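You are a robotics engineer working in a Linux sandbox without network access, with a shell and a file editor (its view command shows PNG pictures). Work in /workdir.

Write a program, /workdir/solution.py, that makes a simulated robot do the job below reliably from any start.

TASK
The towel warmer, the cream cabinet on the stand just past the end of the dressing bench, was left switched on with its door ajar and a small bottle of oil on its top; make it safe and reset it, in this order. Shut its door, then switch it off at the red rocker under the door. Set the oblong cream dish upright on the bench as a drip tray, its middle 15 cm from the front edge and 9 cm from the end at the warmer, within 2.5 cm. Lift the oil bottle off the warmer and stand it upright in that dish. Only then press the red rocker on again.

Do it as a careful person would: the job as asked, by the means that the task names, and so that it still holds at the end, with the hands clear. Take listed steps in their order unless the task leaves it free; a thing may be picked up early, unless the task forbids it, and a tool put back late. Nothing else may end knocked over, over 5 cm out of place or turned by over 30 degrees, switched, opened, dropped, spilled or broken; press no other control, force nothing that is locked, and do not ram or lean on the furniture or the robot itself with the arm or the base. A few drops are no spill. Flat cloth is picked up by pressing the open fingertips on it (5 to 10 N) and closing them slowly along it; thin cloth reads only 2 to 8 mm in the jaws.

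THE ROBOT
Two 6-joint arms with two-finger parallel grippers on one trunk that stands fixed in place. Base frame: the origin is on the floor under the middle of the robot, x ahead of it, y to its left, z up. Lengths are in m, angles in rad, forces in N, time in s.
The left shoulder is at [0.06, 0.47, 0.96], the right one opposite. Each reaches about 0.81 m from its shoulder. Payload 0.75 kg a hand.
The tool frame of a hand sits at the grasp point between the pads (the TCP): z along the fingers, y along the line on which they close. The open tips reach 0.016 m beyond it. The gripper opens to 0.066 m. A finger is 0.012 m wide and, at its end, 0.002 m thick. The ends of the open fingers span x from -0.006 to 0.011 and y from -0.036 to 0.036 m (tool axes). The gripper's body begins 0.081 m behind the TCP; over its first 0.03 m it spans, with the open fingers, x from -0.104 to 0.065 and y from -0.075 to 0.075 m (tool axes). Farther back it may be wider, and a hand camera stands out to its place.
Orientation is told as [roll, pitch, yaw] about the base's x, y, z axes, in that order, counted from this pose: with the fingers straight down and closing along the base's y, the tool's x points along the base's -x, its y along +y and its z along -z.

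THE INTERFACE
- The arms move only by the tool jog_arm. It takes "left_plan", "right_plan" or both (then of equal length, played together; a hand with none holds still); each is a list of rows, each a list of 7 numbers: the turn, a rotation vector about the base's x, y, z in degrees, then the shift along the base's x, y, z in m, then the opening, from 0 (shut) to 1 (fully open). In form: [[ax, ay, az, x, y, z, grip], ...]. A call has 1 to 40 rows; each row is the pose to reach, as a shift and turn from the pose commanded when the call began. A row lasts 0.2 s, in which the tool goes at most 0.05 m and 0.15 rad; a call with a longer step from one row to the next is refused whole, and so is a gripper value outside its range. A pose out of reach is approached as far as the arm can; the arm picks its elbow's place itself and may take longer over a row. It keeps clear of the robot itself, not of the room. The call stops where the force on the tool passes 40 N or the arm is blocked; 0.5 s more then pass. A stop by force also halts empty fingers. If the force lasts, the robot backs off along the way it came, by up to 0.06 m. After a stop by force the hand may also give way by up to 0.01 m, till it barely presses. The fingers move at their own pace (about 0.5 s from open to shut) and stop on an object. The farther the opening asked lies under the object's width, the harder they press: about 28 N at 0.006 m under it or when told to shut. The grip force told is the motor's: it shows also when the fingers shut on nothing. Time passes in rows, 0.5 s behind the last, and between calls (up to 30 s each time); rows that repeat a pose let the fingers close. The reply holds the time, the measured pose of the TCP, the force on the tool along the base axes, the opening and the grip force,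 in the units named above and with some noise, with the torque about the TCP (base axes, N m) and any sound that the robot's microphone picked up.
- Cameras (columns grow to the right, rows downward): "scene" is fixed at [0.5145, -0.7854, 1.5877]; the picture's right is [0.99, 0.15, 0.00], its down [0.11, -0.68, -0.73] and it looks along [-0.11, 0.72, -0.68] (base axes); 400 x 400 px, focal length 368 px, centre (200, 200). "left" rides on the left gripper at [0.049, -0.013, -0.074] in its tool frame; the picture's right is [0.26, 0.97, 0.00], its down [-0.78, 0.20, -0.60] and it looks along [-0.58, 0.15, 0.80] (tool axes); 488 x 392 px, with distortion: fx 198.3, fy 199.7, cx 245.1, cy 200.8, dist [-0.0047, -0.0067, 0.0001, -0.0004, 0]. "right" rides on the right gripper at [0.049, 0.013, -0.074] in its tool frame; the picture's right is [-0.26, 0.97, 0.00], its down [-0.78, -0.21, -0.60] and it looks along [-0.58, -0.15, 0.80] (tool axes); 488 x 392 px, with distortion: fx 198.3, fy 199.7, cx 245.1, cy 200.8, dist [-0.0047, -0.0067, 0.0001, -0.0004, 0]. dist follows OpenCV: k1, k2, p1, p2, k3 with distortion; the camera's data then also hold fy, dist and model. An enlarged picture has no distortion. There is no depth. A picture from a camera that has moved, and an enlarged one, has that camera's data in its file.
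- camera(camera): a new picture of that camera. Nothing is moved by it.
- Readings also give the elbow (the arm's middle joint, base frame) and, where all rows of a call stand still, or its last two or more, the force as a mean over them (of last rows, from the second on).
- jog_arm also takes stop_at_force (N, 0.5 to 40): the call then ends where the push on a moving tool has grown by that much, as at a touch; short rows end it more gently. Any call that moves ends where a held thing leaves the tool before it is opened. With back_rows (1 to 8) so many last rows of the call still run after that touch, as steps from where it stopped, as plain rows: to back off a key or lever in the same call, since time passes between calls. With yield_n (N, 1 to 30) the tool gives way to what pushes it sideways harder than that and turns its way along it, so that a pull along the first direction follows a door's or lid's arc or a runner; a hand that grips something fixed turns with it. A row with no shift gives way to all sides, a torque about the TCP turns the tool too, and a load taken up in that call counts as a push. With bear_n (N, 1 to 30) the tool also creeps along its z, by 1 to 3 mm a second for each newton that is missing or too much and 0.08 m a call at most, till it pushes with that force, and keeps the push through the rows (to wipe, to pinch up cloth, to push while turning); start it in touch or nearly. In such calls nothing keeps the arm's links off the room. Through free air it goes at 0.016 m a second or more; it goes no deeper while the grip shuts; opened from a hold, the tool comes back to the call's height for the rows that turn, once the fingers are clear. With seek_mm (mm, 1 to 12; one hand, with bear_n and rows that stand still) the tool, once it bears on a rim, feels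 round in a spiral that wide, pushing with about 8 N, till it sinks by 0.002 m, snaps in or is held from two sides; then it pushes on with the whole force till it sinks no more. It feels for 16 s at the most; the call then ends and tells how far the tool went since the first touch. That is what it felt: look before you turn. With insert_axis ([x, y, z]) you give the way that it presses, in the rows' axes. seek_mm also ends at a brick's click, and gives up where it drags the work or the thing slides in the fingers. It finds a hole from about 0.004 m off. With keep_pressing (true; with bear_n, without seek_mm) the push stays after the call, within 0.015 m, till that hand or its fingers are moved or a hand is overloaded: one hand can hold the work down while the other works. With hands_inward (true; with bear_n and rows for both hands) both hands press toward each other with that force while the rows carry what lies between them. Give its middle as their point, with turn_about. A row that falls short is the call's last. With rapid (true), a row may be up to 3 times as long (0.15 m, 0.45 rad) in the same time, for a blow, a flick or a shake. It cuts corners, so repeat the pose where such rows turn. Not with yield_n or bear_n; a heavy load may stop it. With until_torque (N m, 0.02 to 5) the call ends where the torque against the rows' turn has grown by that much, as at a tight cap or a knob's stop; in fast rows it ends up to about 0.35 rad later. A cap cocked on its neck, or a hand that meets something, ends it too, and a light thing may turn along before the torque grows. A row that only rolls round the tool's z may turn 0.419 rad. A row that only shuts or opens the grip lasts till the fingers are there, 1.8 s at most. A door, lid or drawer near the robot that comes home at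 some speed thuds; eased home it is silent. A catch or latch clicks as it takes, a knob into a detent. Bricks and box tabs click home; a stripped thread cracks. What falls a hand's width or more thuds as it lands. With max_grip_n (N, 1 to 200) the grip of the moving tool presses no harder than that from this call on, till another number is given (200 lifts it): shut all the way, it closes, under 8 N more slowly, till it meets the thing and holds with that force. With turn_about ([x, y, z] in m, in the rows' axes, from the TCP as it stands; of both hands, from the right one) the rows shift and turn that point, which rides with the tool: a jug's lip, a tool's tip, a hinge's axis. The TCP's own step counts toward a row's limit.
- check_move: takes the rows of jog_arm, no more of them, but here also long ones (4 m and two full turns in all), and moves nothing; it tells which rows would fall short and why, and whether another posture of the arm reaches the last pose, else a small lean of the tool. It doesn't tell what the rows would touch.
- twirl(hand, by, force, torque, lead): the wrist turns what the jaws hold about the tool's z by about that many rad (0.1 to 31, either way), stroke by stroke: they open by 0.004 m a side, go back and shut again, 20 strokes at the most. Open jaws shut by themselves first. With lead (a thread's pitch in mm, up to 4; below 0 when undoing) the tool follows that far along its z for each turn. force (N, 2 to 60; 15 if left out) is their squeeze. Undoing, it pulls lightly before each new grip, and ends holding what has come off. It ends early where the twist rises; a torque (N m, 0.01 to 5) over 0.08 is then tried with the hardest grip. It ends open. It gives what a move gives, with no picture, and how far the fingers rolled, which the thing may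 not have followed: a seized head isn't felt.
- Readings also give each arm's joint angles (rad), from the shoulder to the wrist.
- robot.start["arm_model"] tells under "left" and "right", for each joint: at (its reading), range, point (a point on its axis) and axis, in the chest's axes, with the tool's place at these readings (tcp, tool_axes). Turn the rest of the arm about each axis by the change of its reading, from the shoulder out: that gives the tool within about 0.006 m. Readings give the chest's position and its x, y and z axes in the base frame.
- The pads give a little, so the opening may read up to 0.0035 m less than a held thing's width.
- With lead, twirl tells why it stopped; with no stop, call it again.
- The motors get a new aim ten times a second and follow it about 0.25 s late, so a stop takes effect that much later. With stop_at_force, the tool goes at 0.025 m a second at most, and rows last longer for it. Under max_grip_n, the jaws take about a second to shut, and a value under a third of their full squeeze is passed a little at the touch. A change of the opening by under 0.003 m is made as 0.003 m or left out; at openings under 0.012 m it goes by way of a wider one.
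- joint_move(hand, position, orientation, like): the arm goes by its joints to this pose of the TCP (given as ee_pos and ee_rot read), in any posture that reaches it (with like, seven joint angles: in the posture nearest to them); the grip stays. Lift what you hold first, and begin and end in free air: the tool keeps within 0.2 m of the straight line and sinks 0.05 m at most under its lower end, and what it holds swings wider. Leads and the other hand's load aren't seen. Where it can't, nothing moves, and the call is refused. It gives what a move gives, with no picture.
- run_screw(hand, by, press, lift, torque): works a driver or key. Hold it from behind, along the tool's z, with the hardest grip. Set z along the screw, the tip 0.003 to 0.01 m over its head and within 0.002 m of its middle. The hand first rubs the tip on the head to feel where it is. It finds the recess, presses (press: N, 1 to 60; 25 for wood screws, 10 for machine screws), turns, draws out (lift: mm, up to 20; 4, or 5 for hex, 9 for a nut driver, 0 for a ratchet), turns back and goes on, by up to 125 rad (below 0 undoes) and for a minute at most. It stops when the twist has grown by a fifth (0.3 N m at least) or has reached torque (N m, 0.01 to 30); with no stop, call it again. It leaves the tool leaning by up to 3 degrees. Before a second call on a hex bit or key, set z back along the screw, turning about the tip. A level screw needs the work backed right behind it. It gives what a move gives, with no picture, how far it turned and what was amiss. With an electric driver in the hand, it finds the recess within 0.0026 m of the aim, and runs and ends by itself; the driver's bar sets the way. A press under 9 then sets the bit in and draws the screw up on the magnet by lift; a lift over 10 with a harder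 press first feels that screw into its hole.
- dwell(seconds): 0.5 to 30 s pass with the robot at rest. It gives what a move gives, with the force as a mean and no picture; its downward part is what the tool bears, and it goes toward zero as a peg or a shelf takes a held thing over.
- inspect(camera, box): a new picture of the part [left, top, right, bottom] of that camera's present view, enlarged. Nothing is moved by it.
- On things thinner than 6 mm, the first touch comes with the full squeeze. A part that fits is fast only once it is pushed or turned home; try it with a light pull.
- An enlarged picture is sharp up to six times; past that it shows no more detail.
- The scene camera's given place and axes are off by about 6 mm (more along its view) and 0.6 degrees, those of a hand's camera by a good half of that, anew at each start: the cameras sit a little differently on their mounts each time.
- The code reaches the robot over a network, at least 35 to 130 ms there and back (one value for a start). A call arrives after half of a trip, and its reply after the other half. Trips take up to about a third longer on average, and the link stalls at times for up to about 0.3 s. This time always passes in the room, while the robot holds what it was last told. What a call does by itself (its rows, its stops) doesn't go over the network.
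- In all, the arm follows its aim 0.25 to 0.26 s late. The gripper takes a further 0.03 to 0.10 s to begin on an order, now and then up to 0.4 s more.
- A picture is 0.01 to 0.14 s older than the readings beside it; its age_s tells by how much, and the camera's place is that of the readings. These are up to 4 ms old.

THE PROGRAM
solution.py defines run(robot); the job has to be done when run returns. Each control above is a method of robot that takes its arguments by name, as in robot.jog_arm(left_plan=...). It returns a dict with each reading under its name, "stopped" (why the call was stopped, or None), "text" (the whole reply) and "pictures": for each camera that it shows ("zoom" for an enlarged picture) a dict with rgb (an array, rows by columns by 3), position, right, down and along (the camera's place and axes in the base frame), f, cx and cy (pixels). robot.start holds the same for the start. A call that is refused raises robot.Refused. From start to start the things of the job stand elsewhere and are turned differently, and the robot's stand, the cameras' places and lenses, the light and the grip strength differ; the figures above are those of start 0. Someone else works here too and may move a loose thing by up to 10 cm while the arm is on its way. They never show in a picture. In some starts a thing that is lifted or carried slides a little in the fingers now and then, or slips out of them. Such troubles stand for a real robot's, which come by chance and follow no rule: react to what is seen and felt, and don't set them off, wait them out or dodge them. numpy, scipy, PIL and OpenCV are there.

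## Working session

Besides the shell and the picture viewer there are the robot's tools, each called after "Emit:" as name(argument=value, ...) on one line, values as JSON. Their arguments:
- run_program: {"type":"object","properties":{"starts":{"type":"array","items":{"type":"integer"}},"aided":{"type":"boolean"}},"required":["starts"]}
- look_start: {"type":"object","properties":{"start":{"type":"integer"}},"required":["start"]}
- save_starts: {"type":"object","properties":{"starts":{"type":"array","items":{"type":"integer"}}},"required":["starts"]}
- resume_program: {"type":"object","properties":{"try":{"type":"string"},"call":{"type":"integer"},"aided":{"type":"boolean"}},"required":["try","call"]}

Start 0 reads:
time_s: 0.0
left_ee_pos: [0.3006, 0.4704, 1.1579]
left_ee_rot: [-0.002, 0.007, 0.0]
left_wrist_force: [0.3, -0.3, -0.8]
left_wrist_torque: [0.02, 0.04, 0.04]
left_width: 0.066
left_finger_force: 0.0
left_joint angles: [-0.003, -0.335, 0.0, 1.585, 0.002, 1.901, -0.003]
left_elbow: [0.0171, 0.4699, 1.2629]
right_ee_pos: [0.3005, -0.4701, 1.1581]
right_ee_rot: [-0.002, 0.005, -0.003]
right_wrist_force: [0.1, -0.1, -0.8]
right_wrist_torque: [-0.03, -0.08, 0.02]
right_width: 0.066
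right_finger_force: 0.0
right_joint angles: [0.002, -0.337, 0.0, 1.585, -0.002, 1.901, 0.002]
right_elbow: [0.017, -0.47, 1.2631]
chest position: [0.0001, 0.0001, 0.96]
chest axes: [[1.0, 0.0, 0.0], [0.0, 1.0, 0.0], [0.0, 0.0, 1.0]]
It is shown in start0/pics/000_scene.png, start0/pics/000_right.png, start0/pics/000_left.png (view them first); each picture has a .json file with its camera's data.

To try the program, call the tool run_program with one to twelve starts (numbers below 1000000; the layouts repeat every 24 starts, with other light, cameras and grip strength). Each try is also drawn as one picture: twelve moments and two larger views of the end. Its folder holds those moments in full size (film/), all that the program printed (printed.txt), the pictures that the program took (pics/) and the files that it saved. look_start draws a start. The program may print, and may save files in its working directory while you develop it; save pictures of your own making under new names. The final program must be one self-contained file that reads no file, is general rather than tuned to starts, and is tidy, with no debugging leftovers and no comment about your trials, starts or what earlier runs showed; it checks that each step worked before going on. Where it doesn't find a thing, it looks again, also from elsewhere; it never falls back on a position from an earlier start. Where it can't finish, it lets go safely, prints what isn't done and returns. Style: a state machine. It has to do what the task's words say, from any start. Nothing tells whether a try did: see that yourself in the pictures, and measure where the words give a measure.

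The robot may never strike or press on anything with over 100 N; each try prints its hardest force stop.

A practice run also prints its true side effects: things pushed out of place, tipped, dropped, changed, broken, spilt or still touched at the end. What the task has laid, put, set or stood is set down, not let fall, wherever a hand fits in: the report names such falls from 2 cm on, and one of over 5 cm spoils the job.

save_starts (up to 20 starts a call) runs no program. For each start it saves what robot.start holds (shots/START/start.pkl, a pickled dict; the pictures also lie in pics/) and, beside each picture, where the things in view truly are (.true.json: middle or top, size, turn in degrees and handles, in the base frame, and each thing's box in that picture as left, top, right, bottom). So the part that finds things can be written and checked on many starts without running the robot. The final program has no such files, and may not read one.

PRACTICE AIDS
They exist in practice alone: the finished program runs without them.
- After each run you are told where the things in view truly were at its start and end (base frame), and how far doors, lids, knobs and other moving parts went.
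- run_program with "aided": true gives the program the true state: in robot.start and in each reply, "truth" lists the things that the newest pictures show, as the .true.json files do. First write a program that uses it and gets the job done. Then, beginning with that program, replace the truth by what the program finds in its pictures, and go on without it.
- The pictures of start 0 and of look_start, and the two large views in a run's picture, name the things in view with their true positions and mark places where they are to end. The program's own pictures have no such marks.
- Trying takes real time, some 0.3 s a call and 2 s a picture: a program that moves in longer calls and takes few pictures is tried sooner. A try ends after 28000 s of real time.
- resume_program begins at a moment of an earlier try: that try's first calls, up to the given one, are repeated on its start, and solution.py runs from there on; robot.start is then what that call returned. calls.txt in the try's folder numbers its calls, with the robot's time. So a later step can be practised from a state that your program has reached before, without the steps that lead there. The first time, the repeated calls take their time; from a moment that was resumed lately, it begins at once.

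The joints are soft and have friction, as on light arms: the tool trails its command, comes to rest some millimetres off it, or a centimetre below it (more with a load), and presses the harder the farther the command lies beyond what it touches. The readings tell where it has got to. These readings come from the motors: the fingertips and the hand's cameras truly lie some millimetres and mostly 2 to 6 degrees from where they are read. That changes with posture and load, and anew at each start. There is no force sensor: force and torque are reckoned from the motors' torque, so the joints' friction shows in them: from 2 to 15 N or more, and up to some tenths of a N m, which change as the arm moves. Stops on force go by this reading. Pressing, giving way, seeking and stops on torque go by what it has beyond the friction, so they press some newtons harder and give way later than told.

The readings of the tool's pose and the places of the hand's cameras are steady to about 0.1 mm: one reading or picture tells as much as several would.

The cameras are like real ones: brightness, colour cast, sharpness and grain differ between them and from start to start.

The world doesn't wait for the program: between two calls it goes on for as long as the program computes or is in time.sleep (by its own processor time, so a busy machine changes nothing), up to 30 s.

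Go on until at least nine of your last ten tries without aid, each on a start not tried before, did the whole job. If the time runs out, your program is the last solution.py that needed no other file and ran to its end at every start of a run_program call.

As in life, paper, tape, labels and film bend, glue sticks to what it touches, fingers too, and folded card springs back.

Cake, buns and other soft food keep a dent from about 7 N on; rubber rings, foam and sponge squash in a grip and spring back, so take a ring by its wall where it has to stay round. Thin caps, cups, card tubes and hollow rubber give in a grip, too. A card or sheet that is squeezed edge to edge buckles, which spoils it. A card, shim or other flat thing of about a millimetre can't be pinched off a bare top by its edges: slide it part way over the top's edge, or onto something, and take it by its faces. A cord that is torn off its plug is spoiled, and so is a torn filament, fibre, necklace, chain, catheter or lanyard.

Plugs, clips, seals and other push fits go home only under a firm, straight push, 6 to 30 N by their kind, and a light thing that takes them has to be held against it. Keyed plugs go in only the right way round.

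```bash
cd /workdir; ls -laR . | head -50; cat start0/pics/*.json
```

```text
.:
total 16
drwxr-xr-x  4 agent agent 4096 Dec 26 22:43 .
drwxr-xr-x 22 root  root  4096 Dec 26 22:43 ..
drwxr-xr-x  2 agent agent 4096 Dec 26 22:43 pics
drwxr-xr-x  3 agent agent 4096 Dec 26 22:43 start0

./pics:
total 8
drwxr-xr-x 2 agent agent 4096 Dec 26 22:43 .
drwxr-xr-x 4 agent agent 4096 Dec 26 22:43 ..

./start0:
total 12
drwxr-xr-x 3 agent agent 4096 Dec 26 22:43 .
drwxr-xr-x 4 agent agent 4096 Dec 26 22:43 ..
drwxr-xr-x 2 agent agent 4096 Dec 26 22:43 pics

./start0/pics:
total 660
drwxr-xr-x 2 agent agent   4096 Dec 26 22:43 .
drwxr-xr-x 3 agent agent   4096 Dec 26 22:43 ..
-rw-r--r-- 1 agent agent    274 Jan  1  1970 000_left.json
-rw-r--r-- 1 agent agent 189774 Jan  1  1970 000_left.png
-rw-r--r-- 1 agent agent    281 Jan  1  1970 000_right.json
-rw-r--r-- 1 agent agent 233834 Jan  1  1970 000_right.png
-rw-r--r-- 1 agent agent    197 Jan  1  1970 000_scene.json
-rw-r--r-- 1 agent agent 225279 Jan  1  1970 000_scene.png
{"position": [0.2528, 0.4579, 1.2325], "right": [-0.255, 0.967, 0.0012], "down": [0.7804, 0.205, 0.5907], "along": [0.571, 0.1516, -0.8069], "f": 198.3, "cx": 245.1, "cy": 200.8, "fy": 199.7, "dist": [-0.0047, -0.0067, 0.0001, -0.0004, 0], "model": "radial", "age_s": 0.026}{"position": [0.2524, -0.4572, 1.2326], "right": [0.2589, 0.9659, -0.0028], "down": [0.7788, -0.2071, 0.5921], "along": [0.5713, -0.1555, -0.8059], "f": 198.3, "cx": 245.1, "cy": 200.8, "fy": 199.7, "dist": [-0.0047, -0.0067, 0.0001, -0.0004, 0], "model": "radial", "age_s": 0.019}{"position": [0.5145, -0.7854, 1.5877], "right": [0.988, 0.1544, 0.0], "down": [0.1057, -0.6759, -0.7294], "along": [-0.1126, 0.7206, -0.6841], "f": 367.8, "cx": 200.0, "cy": 200.0, "age_s": 0.077}
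```

View /workdir/start0/pics/000_scene.png

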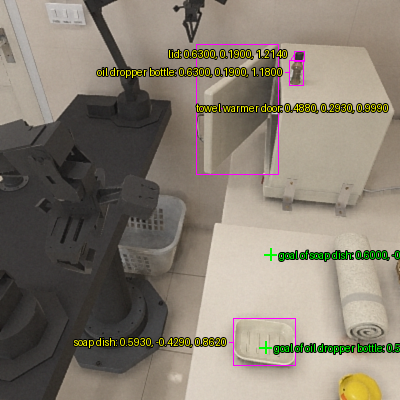

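View /workdir/start0/pics/000_right.png

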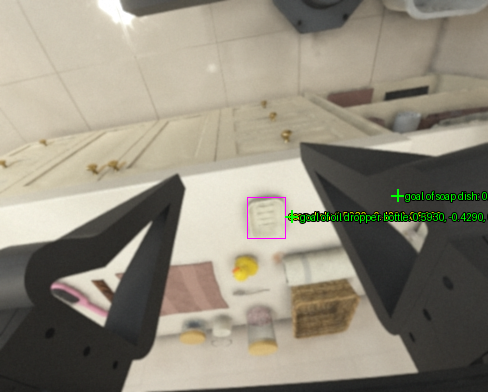

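View /workdir/start0/pics/000_left.png

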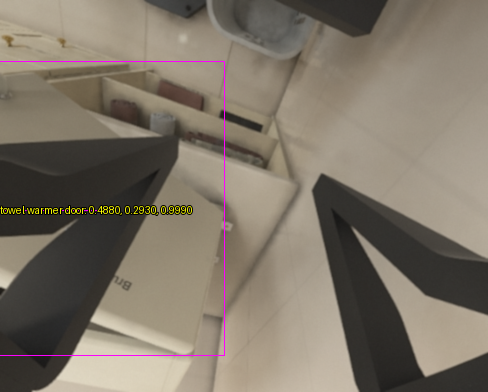

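Emit:
save_starts(starts=[0,1,2,3,4,5,6,7,8,9,10,11,12,13,14,15,16,17,18,19])

```text
shots/0: start.pkl, pics/000_scene.true.json, pics/000_right.true.json, pics/000_left.true.json
shots/1: start.pkl, pics/000_scene.true.json, pics/000_right.true.json, pics/000_left.true.json
shots/2: start.pkl, pics/000_scene.true.json, pics/000_right.true.json, pics/000_left.true.json
shots/3: start.pkl, pics/000_scene.true.json, pics/000_right.true.json, pics/000_left.true.json
shots/4: start.pkl, pics/000_scene.true.json, pics/000_right.true.json, pics/000_left.true.json
shots/5: start.pkl, pics/000_scene.true.json, pics/000_right.true.json, pics/000_left.true.json
shots/6: start.pkl, pics/000_scene.true.json, pics/000_right.true.json, pics/000_left.true.json
shots/7: start.pkl, pics/000_scene.true.json, pics/000_right.true.json, pics/000_left.true.json
shots/8: start.pkl, pics/000_scene.true.json, pics/000_right.true.json, pics/000_left.true.json
shots/9: start.pkl, pics/000_scene.true.json, pics/000_right.true.json, pics/000_left.true.json
shots/10: start.pkl, pics/000_scene.true.json, pics/000_right.true.json, pics/000_left.true.json
shots/11: start.pkl, pics/000_scene.true.json, pics/000_right.true.json, pics/000_left.true.json
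shots/12: start.pkl, pics/000_scene.true.json, pics/000_right.true.json, pics/000_left.true.json
shots/13: start.pkl, pics/000_scene.true.json, pics/000_right.true.json, pics/000_left.true.json
shots/14: start.pkl, pics/000_scene.true.json, pics/000_right.true.json, pics/000_left.true.json
shots/15: start.pkl, pics/000_scene.true.json, pics/000_right.true.json, pics/000_left.true.json
shots/16: start.pkl, pics/000_scene.true.json, pics/000_right.true.json, pics/000_left.true.json
shots/17: start.pkl, pics/000_scene.true.json, pics/000_right.true.json, pics/000_left.true.json
shots/18: start.pkl, pics/000_scene.true.json, pics/000_right.true.json, pics/000_left.true.json
shots/19: start.pkl, pics/000_scene.true.json, pics/000_right.true.json, pics/000_left.true.json
```

Emit:
save_starts(starts=[20,21,22,23,24,25,26,27,28,29,30,31,32,33,34,35,36,37,38,39])

```text
shots/20: start.pkl, pics/000_scene.true.json, pics/000_right.true.json, pics/000_left.true.json
shots/21: start.pkl, pics/000_scene.true.json, pics/000_right.true.json, pics/000_left.true.json
shots/22: start.pkl, pics/000_scene.true.json, pics/000_right.true.json, pics/000_left.true.json
shots/23: start.pkl, pics/000_scene.true.json, pics/000_right.true.json, pics/000_left.true.json
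shots/24: start.pkl, pics/000_scene.true.json, pics/000_right.true.json, pics/000_left.true.json
shots/25: start.pkl, pics/000_scene.true.json, pics/000_right.true.json, pics/000_left.true.json
shots/26: start.pkl, pics/000_scene.true.json, pics/000_right.true.json, pics/000_left.true.json
shots/27: start.pkl, pics/000_scene.true.json, pics/000_right.true.json, pics/000_left.true.json
shots/28: start.pkl, pics/000_scene.true.json, pics/000_right.true.json, pics/000_left.true.json
shots/29: start.pkl, pics/000_scene.true.json, pics/000_right.true.json, pics/000_left.true.json
shots/30: start.pkl, pics/000_scene.true.json, pics/000_right.true.json, pics/000_left.true.json
shots/31: start.pkl, pics/000_scene.true.json, pics/000_right.true.json, pics/000_left.true.json
shots/32: start.pkl, pics/000_scene.true.json, pics/000_right.true.json, pics/000_left.true.json
shots/33: start.pkl, pics/000_scene.true.json, pics/000_right.true.json, pics/000_left.true.json
shots/34: start.pkl, pics/000_scene.true.json, pics/000_right.true.json, pics/000_left.true.json
shots/35: start.pkl, pics/000_scene.true.json, pics/000_right.true.json, pics/000_left.true.json
shots/36: start.pkl, pics/000_scene.true.json, pics/000_right.true.json, pics/000_left.true.json
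shots/37: start.pkl, pics/000_scene.true.json, pics/000_right.true.json, pics/000_left.true.json
shots/38: start.pkl, pics/000_scene.true.json, pics/000_right.true.json, pics/000_left.true.json
shots/39: start.pkl, pics/000_scene.true.json, pics/000_right.true.json, pics/000_left.true.json
```

```bash
cd /workdir; ls -R shots/0; for c in scene left right; do cat shots/0/pics/000_$c.true.json; echo; done; python3 -c "
import pickle
s=pickle.load(open('shots/0/start.pkl','rb'))
for k,v in s.items():
    if k!='pictures': print(k,':',v)
for k,v in s['pictures'].items(): print(k,{a:(b if a!='rgb' else b.shape) for a,b in v.items()})
"; nproc; free -g; python3 -V; pip list 2>/dev/null
```

```text
shots/0:
pics
start.pkl

shots/0/pics:
000_left.json
000_left.png
000_left.true.json
000_right.json
000_right.png
000_right.true.json
000_scene.json
000_scene.png
000_scene.true.json
{"time_s": 0.0, "things": [{"name": "towel warmer door", "centre": [0.488, 0.293, 0.999], "handles": [[0.365, 0.158, 1.0]], "moves": "turns", "axis": [0.0, 0.0, -1.0], "pivot": [0.563, 0.488, 0.97], "now": 25.0, "shut_open": [0.0, 110.0], "box": [196, 44, 278, 174]}, {"name": "soap dish", "centre": [0.593, -0.429, 0.862], "size": [0.125, 0.09, 0.024], "yaw": 180.0, "tilt": 0, "foot_top_z": [0.85, 0.874], "box": [233, 318, 295, 365]}, {"name": "oil dropper bottle", "centre": [0.63, 0.19, 1.18], "size": [0.032, 0.032, 0.08], "yaw": 180.0, "tilt": 0, "foot_top_z": [1.14, 1.22], "box": [289, 60, 303, 85]}, {"name": "lid", "centre": [0.63, 0.19, 1.214], "size": [0.024, 0.024, 0.018], "yaw": -180.0, "tilt": 0, "foot_top_z": [1.205, 1.223], "box": [294, 51, 304, 61]}]}
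{"time_s": 0.0, "things": [{"name": "towel warmer door", "centre": [0.488, 0.293, 0.999], "handles": [[0.365, 0.158, 1.0]], "moves": "turns", "axis": [0.0, 0.0, -1.0], "pivot": [0.563, 0.488, 0.97], "now": 25.0, "shut_open": [0.0, 110.0], "box": [-12, 61, 224, 355]}, {"name": "soap dish", "centre": [0.593, -0.429, 0.862], "size": [0.125, 0.09, 0.024], "yaw": 180.0, "tilt": 0, "foot_top_z": [0.85, 0.874]}, {"name": "oil dropper bottle", "centre": [0.63, 0.19, 1.18], "size": [0.032, 0.032, 0.08], "yaw": 180.0, "tilt": 0, "foot_top_z": [1.14, 1.22]}, {"name": "lid", "centre": [0.63, 0.19, 1.214], "size": [0.024, 0.024, 0.018], "yaw": -180.0, "tilt": 0, "foot_top_z": [1.205, 1.223]}]}
{"time_s": 0.0, "things": [{"name": "towel warmer door", "centre": [0.488, 0.293, 0.999], "handles": [[0.365, 0.158, 1.0]], "moves": "turns", "axis": [0.0, 0.0, -1.0], "pivot": [0.563, 0.488, 0.97], "now": 25.0, "shut_open": [0.0, 110.0]}, {"name": "soap dish", "centre": [0.593, -0.429, 0.862], "size": [0.125, 0.09, 0.024], "yaw": 180.0, "tilt": 0, "foot_top_z": [0.85, 0.874], "box": [247, 197, 285, 238]}, {"name": "oil dropper bottle", "centre": [0.63, 0.19, 1.18], "size": [0.032, 0.032, 0.08], "yaw": 180.0, "tilt": 0, "foot_top_z": [1.14, 1.22]}, {"name": "lid", "centre": [0.63, 0.19, 1.214], "size": [0.024, 0.024, 0.018], "yaw": -180.0, "tilt": 0, "foot_top_z": [1.205, 1.223]}]}
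stopped : None
text : time_s: 0.0
left_ee_pos: [0.3006, 0.4704, 1.1579]
left_ee_rot: [-0.002, 0.007, 0.0]
left_wrist_force: [0.3, -0.3, -0.8]
left_wrist_torque: [0.02, 0.04, 0.04]
left_width: 0.066
left_finger_force: 0.0
left_joint angles: [-0.003, -0.335, 0.0, 1.585, 0.002, 1.901, -0.003]
left_elbow: [0.0171, 0.4699, 1.2629]
right_ee_pos: [0.3005, -0.4701, 1.1581]
right_ee_rot: [-0.002, 0.005, -0.003]
right_wrist_force: [0.1, -0.1, -0.8]
right_wrist_torque: [-0.03, -0.08, 0.02]
right_width: 0.066
right_finger_force: 0.0
right_joint angles: [0.002, -0.337, 0.0, 1.585, -0.002, 1.901, 0.002]
right_elbow: [0.017, -0.47, 1.2631]
chest position: [0.0001, 0.0001, 0.96]
chest axes: [[1.0, 0.0, 0.0], [0.0, 1.0, 0.0], [0.0, 0.0, 1.0]]
time_s : 0.0
left_ee_pos : [0.3006, 0.4704, 1.1579]
left_ee_rot : [-0.002, 0.007, 0.0]
left_wrist_force : [0.3, -0.3, -0.8]
left_wrist_torque : [0.02, 0.04, 0.04]
left_width : 0.066
left_finger_force : 0.0
left_joint angles : [-0.003, -0.335, 0.0, 1.585, 0.002, 1.901, -0.003]
left_elbow : [0.0171, 0.4699, 1.2629]
right_ee_pos : [0.3005, -0.4701, 1.1581]
right_ee_rot : [-0.002, 0.005, -0.003]
right_wrist_force : [0.1, -0.1, -0.8]
right_wrist_torque : [-0.03, -0.08, 0.02]
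right_width : 0.066
right_finger_force : 0.0
right_joint angles : [0.002, -0.337, 0.0, 1.585, -0.002, 1.901, 0.002]
right_elbow : [0.017, -0.47, 1.2631]
chest position : [0.0001, 0.0001, 0.96]
chest axes : [[1.0, 0.0, 0.0], [0.0, 1.0, 0.0], [0.0, 0.0, 1.0]]
arm_model : {'left': {'at': [-0.00262, -0.33563, 0.0, 1.58476, 0.00122, 1.90031, -0.00401], 'range': [[-3.05433, 3.05433], [-1.81514, 1.22173], [0.0, 0.0], [0.03491, 3.10669], [-3.05433, 3.05433], [-1.8326, 2.19911], [-3.05433, 3.05433]], 'point': [[0.06, 0.47, -0.048], [0.06, 0.47, 0.0], [0.06, 0.47, 0.0], [0.0174, 0.4699, 0.3029], [0.2071, 0.4704, 0.3661], [0.302, 0.4707, 0.3977], [0.3012, 0.4705, 0.293]], 'axis': [[0.0, 0.0, -1.0], [-0.0027, 1.0, 0.0], [0.0, 0.0, 0.0], [-0.0027, 1.0, 0.0], [-0.9487, -0.0025, -0.3162], [-0.0023, 1.0, -0.0011], [0.0077, 0.0011, 1.0]], 'slides': [False, False, False, False, False, False, False], 'tcp': [0.3005, 0.4704, 0.198], 'tool_axes': [[-1.0, 0.0008, 0.0069], [0.0008, 1.0, -0.0011], [-0.0069, -0.0011, -1.0]]}, 'right': {'at': [0.00105, -0.33667, 0.0, 1.58476, -0.0014, 1.90014, 0.00244], 'range': [[-3.05433, 3.05433], [-1.81514, 1.22173], [0.0, 0.0], [0.03491, 3.10669], [-3.05433, 3.05433], [-1.8326, 2.19911], [-3.05433, 3.05433]], 'point': [[0.06, -0.47, -0.0481], [0.06, -0.47, 0.0], [0.06, -0.47, 0.0], [0.0171, -0.47, 0.3028], [0.2068, -0.4698, 0.3663], [0.3016, -0.4697, 0.398], [0.3009, -0.4699, 0.2932]], 'axis': [[0.0, 0.0, 1.0], [-0.0011, 1.0, 0.0], [0.0, 0.0, 0.0], [-0.0011, 1.0, 0.0], [0.9484, 0.001, 0.3172], [-0.0006, 1.0, -0.0013], [-0.0066, -0.0013, -1.0]], 'slides': [False, False, False, False, False, False, False], 'tcp': [0.3004, -0.47, 0.1982], 'tool_axes': [[-1.0, 0.0027, 0.0058], [0.0026, 1.0, -0.0013], [-0.0058, -0.0013, -1.0]]}}
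scene {'position': array([ 0.5145, -0.7854,  1.5877]), 'right': array([0.988 , 0.1544, 0.    ]), 'down': array([ 0.1057, -0.6759, -0.7294]), 'along': array([-0.1126,  0.7206, -0.6841]), 'f': 367.8, 'cx': 200.0, 'cy': 200.0, 'age_s': 0.077, 'rgb': (400, 400, 3)}
right {'position': array([ 0.2524, -0.4572,  1.2326]), 'right': array([ 0.2589,  0.9659, -0.0028]), 'down': array([ 0.7788, -0.2071,  0.5921]), 'along': array([ 0.5713, -0.1555, -0.8059]), 'f': 198.3, 'cx': 245.1, 'cy': 200.8, 'fy': 199.7, 'dist': array([-0.0047, -0.0067,  0.0001, -0.0004,  0.    ]), 'model': 'radial', 'age_s': 0.019, 'rgb': (392, 488, 3)}
left {'position': array([0.2528, 0.4579, 1.2325]), 'right': array([-0.255 ,  0.967 ,  0.0012]), 'down': array([0.7804, 0.205 , 0.5907]), 'along': array([ 0.571 ,  0.1516, -0.8069]), 'f': 198.3, 'cx': 245.1, 'cy': 200.8, 'fy': 199.7, 'dist': array([-0.0047, -0.0067,  0.0001, -0.0004,  0.    ]), 'model': 'radial', 'age_s': 0.026, 'rgb': (392, 488, 3)}
2
               total        used        free      shared  buff/cache   available
Mem:               3           0           3           0           0           3
Swap:              0           0           0
Python 3.13.15
```

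```bash
cd /workdir; mkdir -p v; python3 -c "
from PIL import Image
for c,(w,h) in dict(scene=(400,400),left=(488,392),right=(488,392)).items():
  for p in range(2):
    M=Image.new('RGB',(w*4,h*3))
    for i in range(12):
        M.paste(Image.open(f'shots/{p*12+i}/pics/000_{c}.png'),((i%4)*w,(i//4)*h))
    M.save(f'v/m_{c}{p}.png')
"
```

```text
(no output)
```

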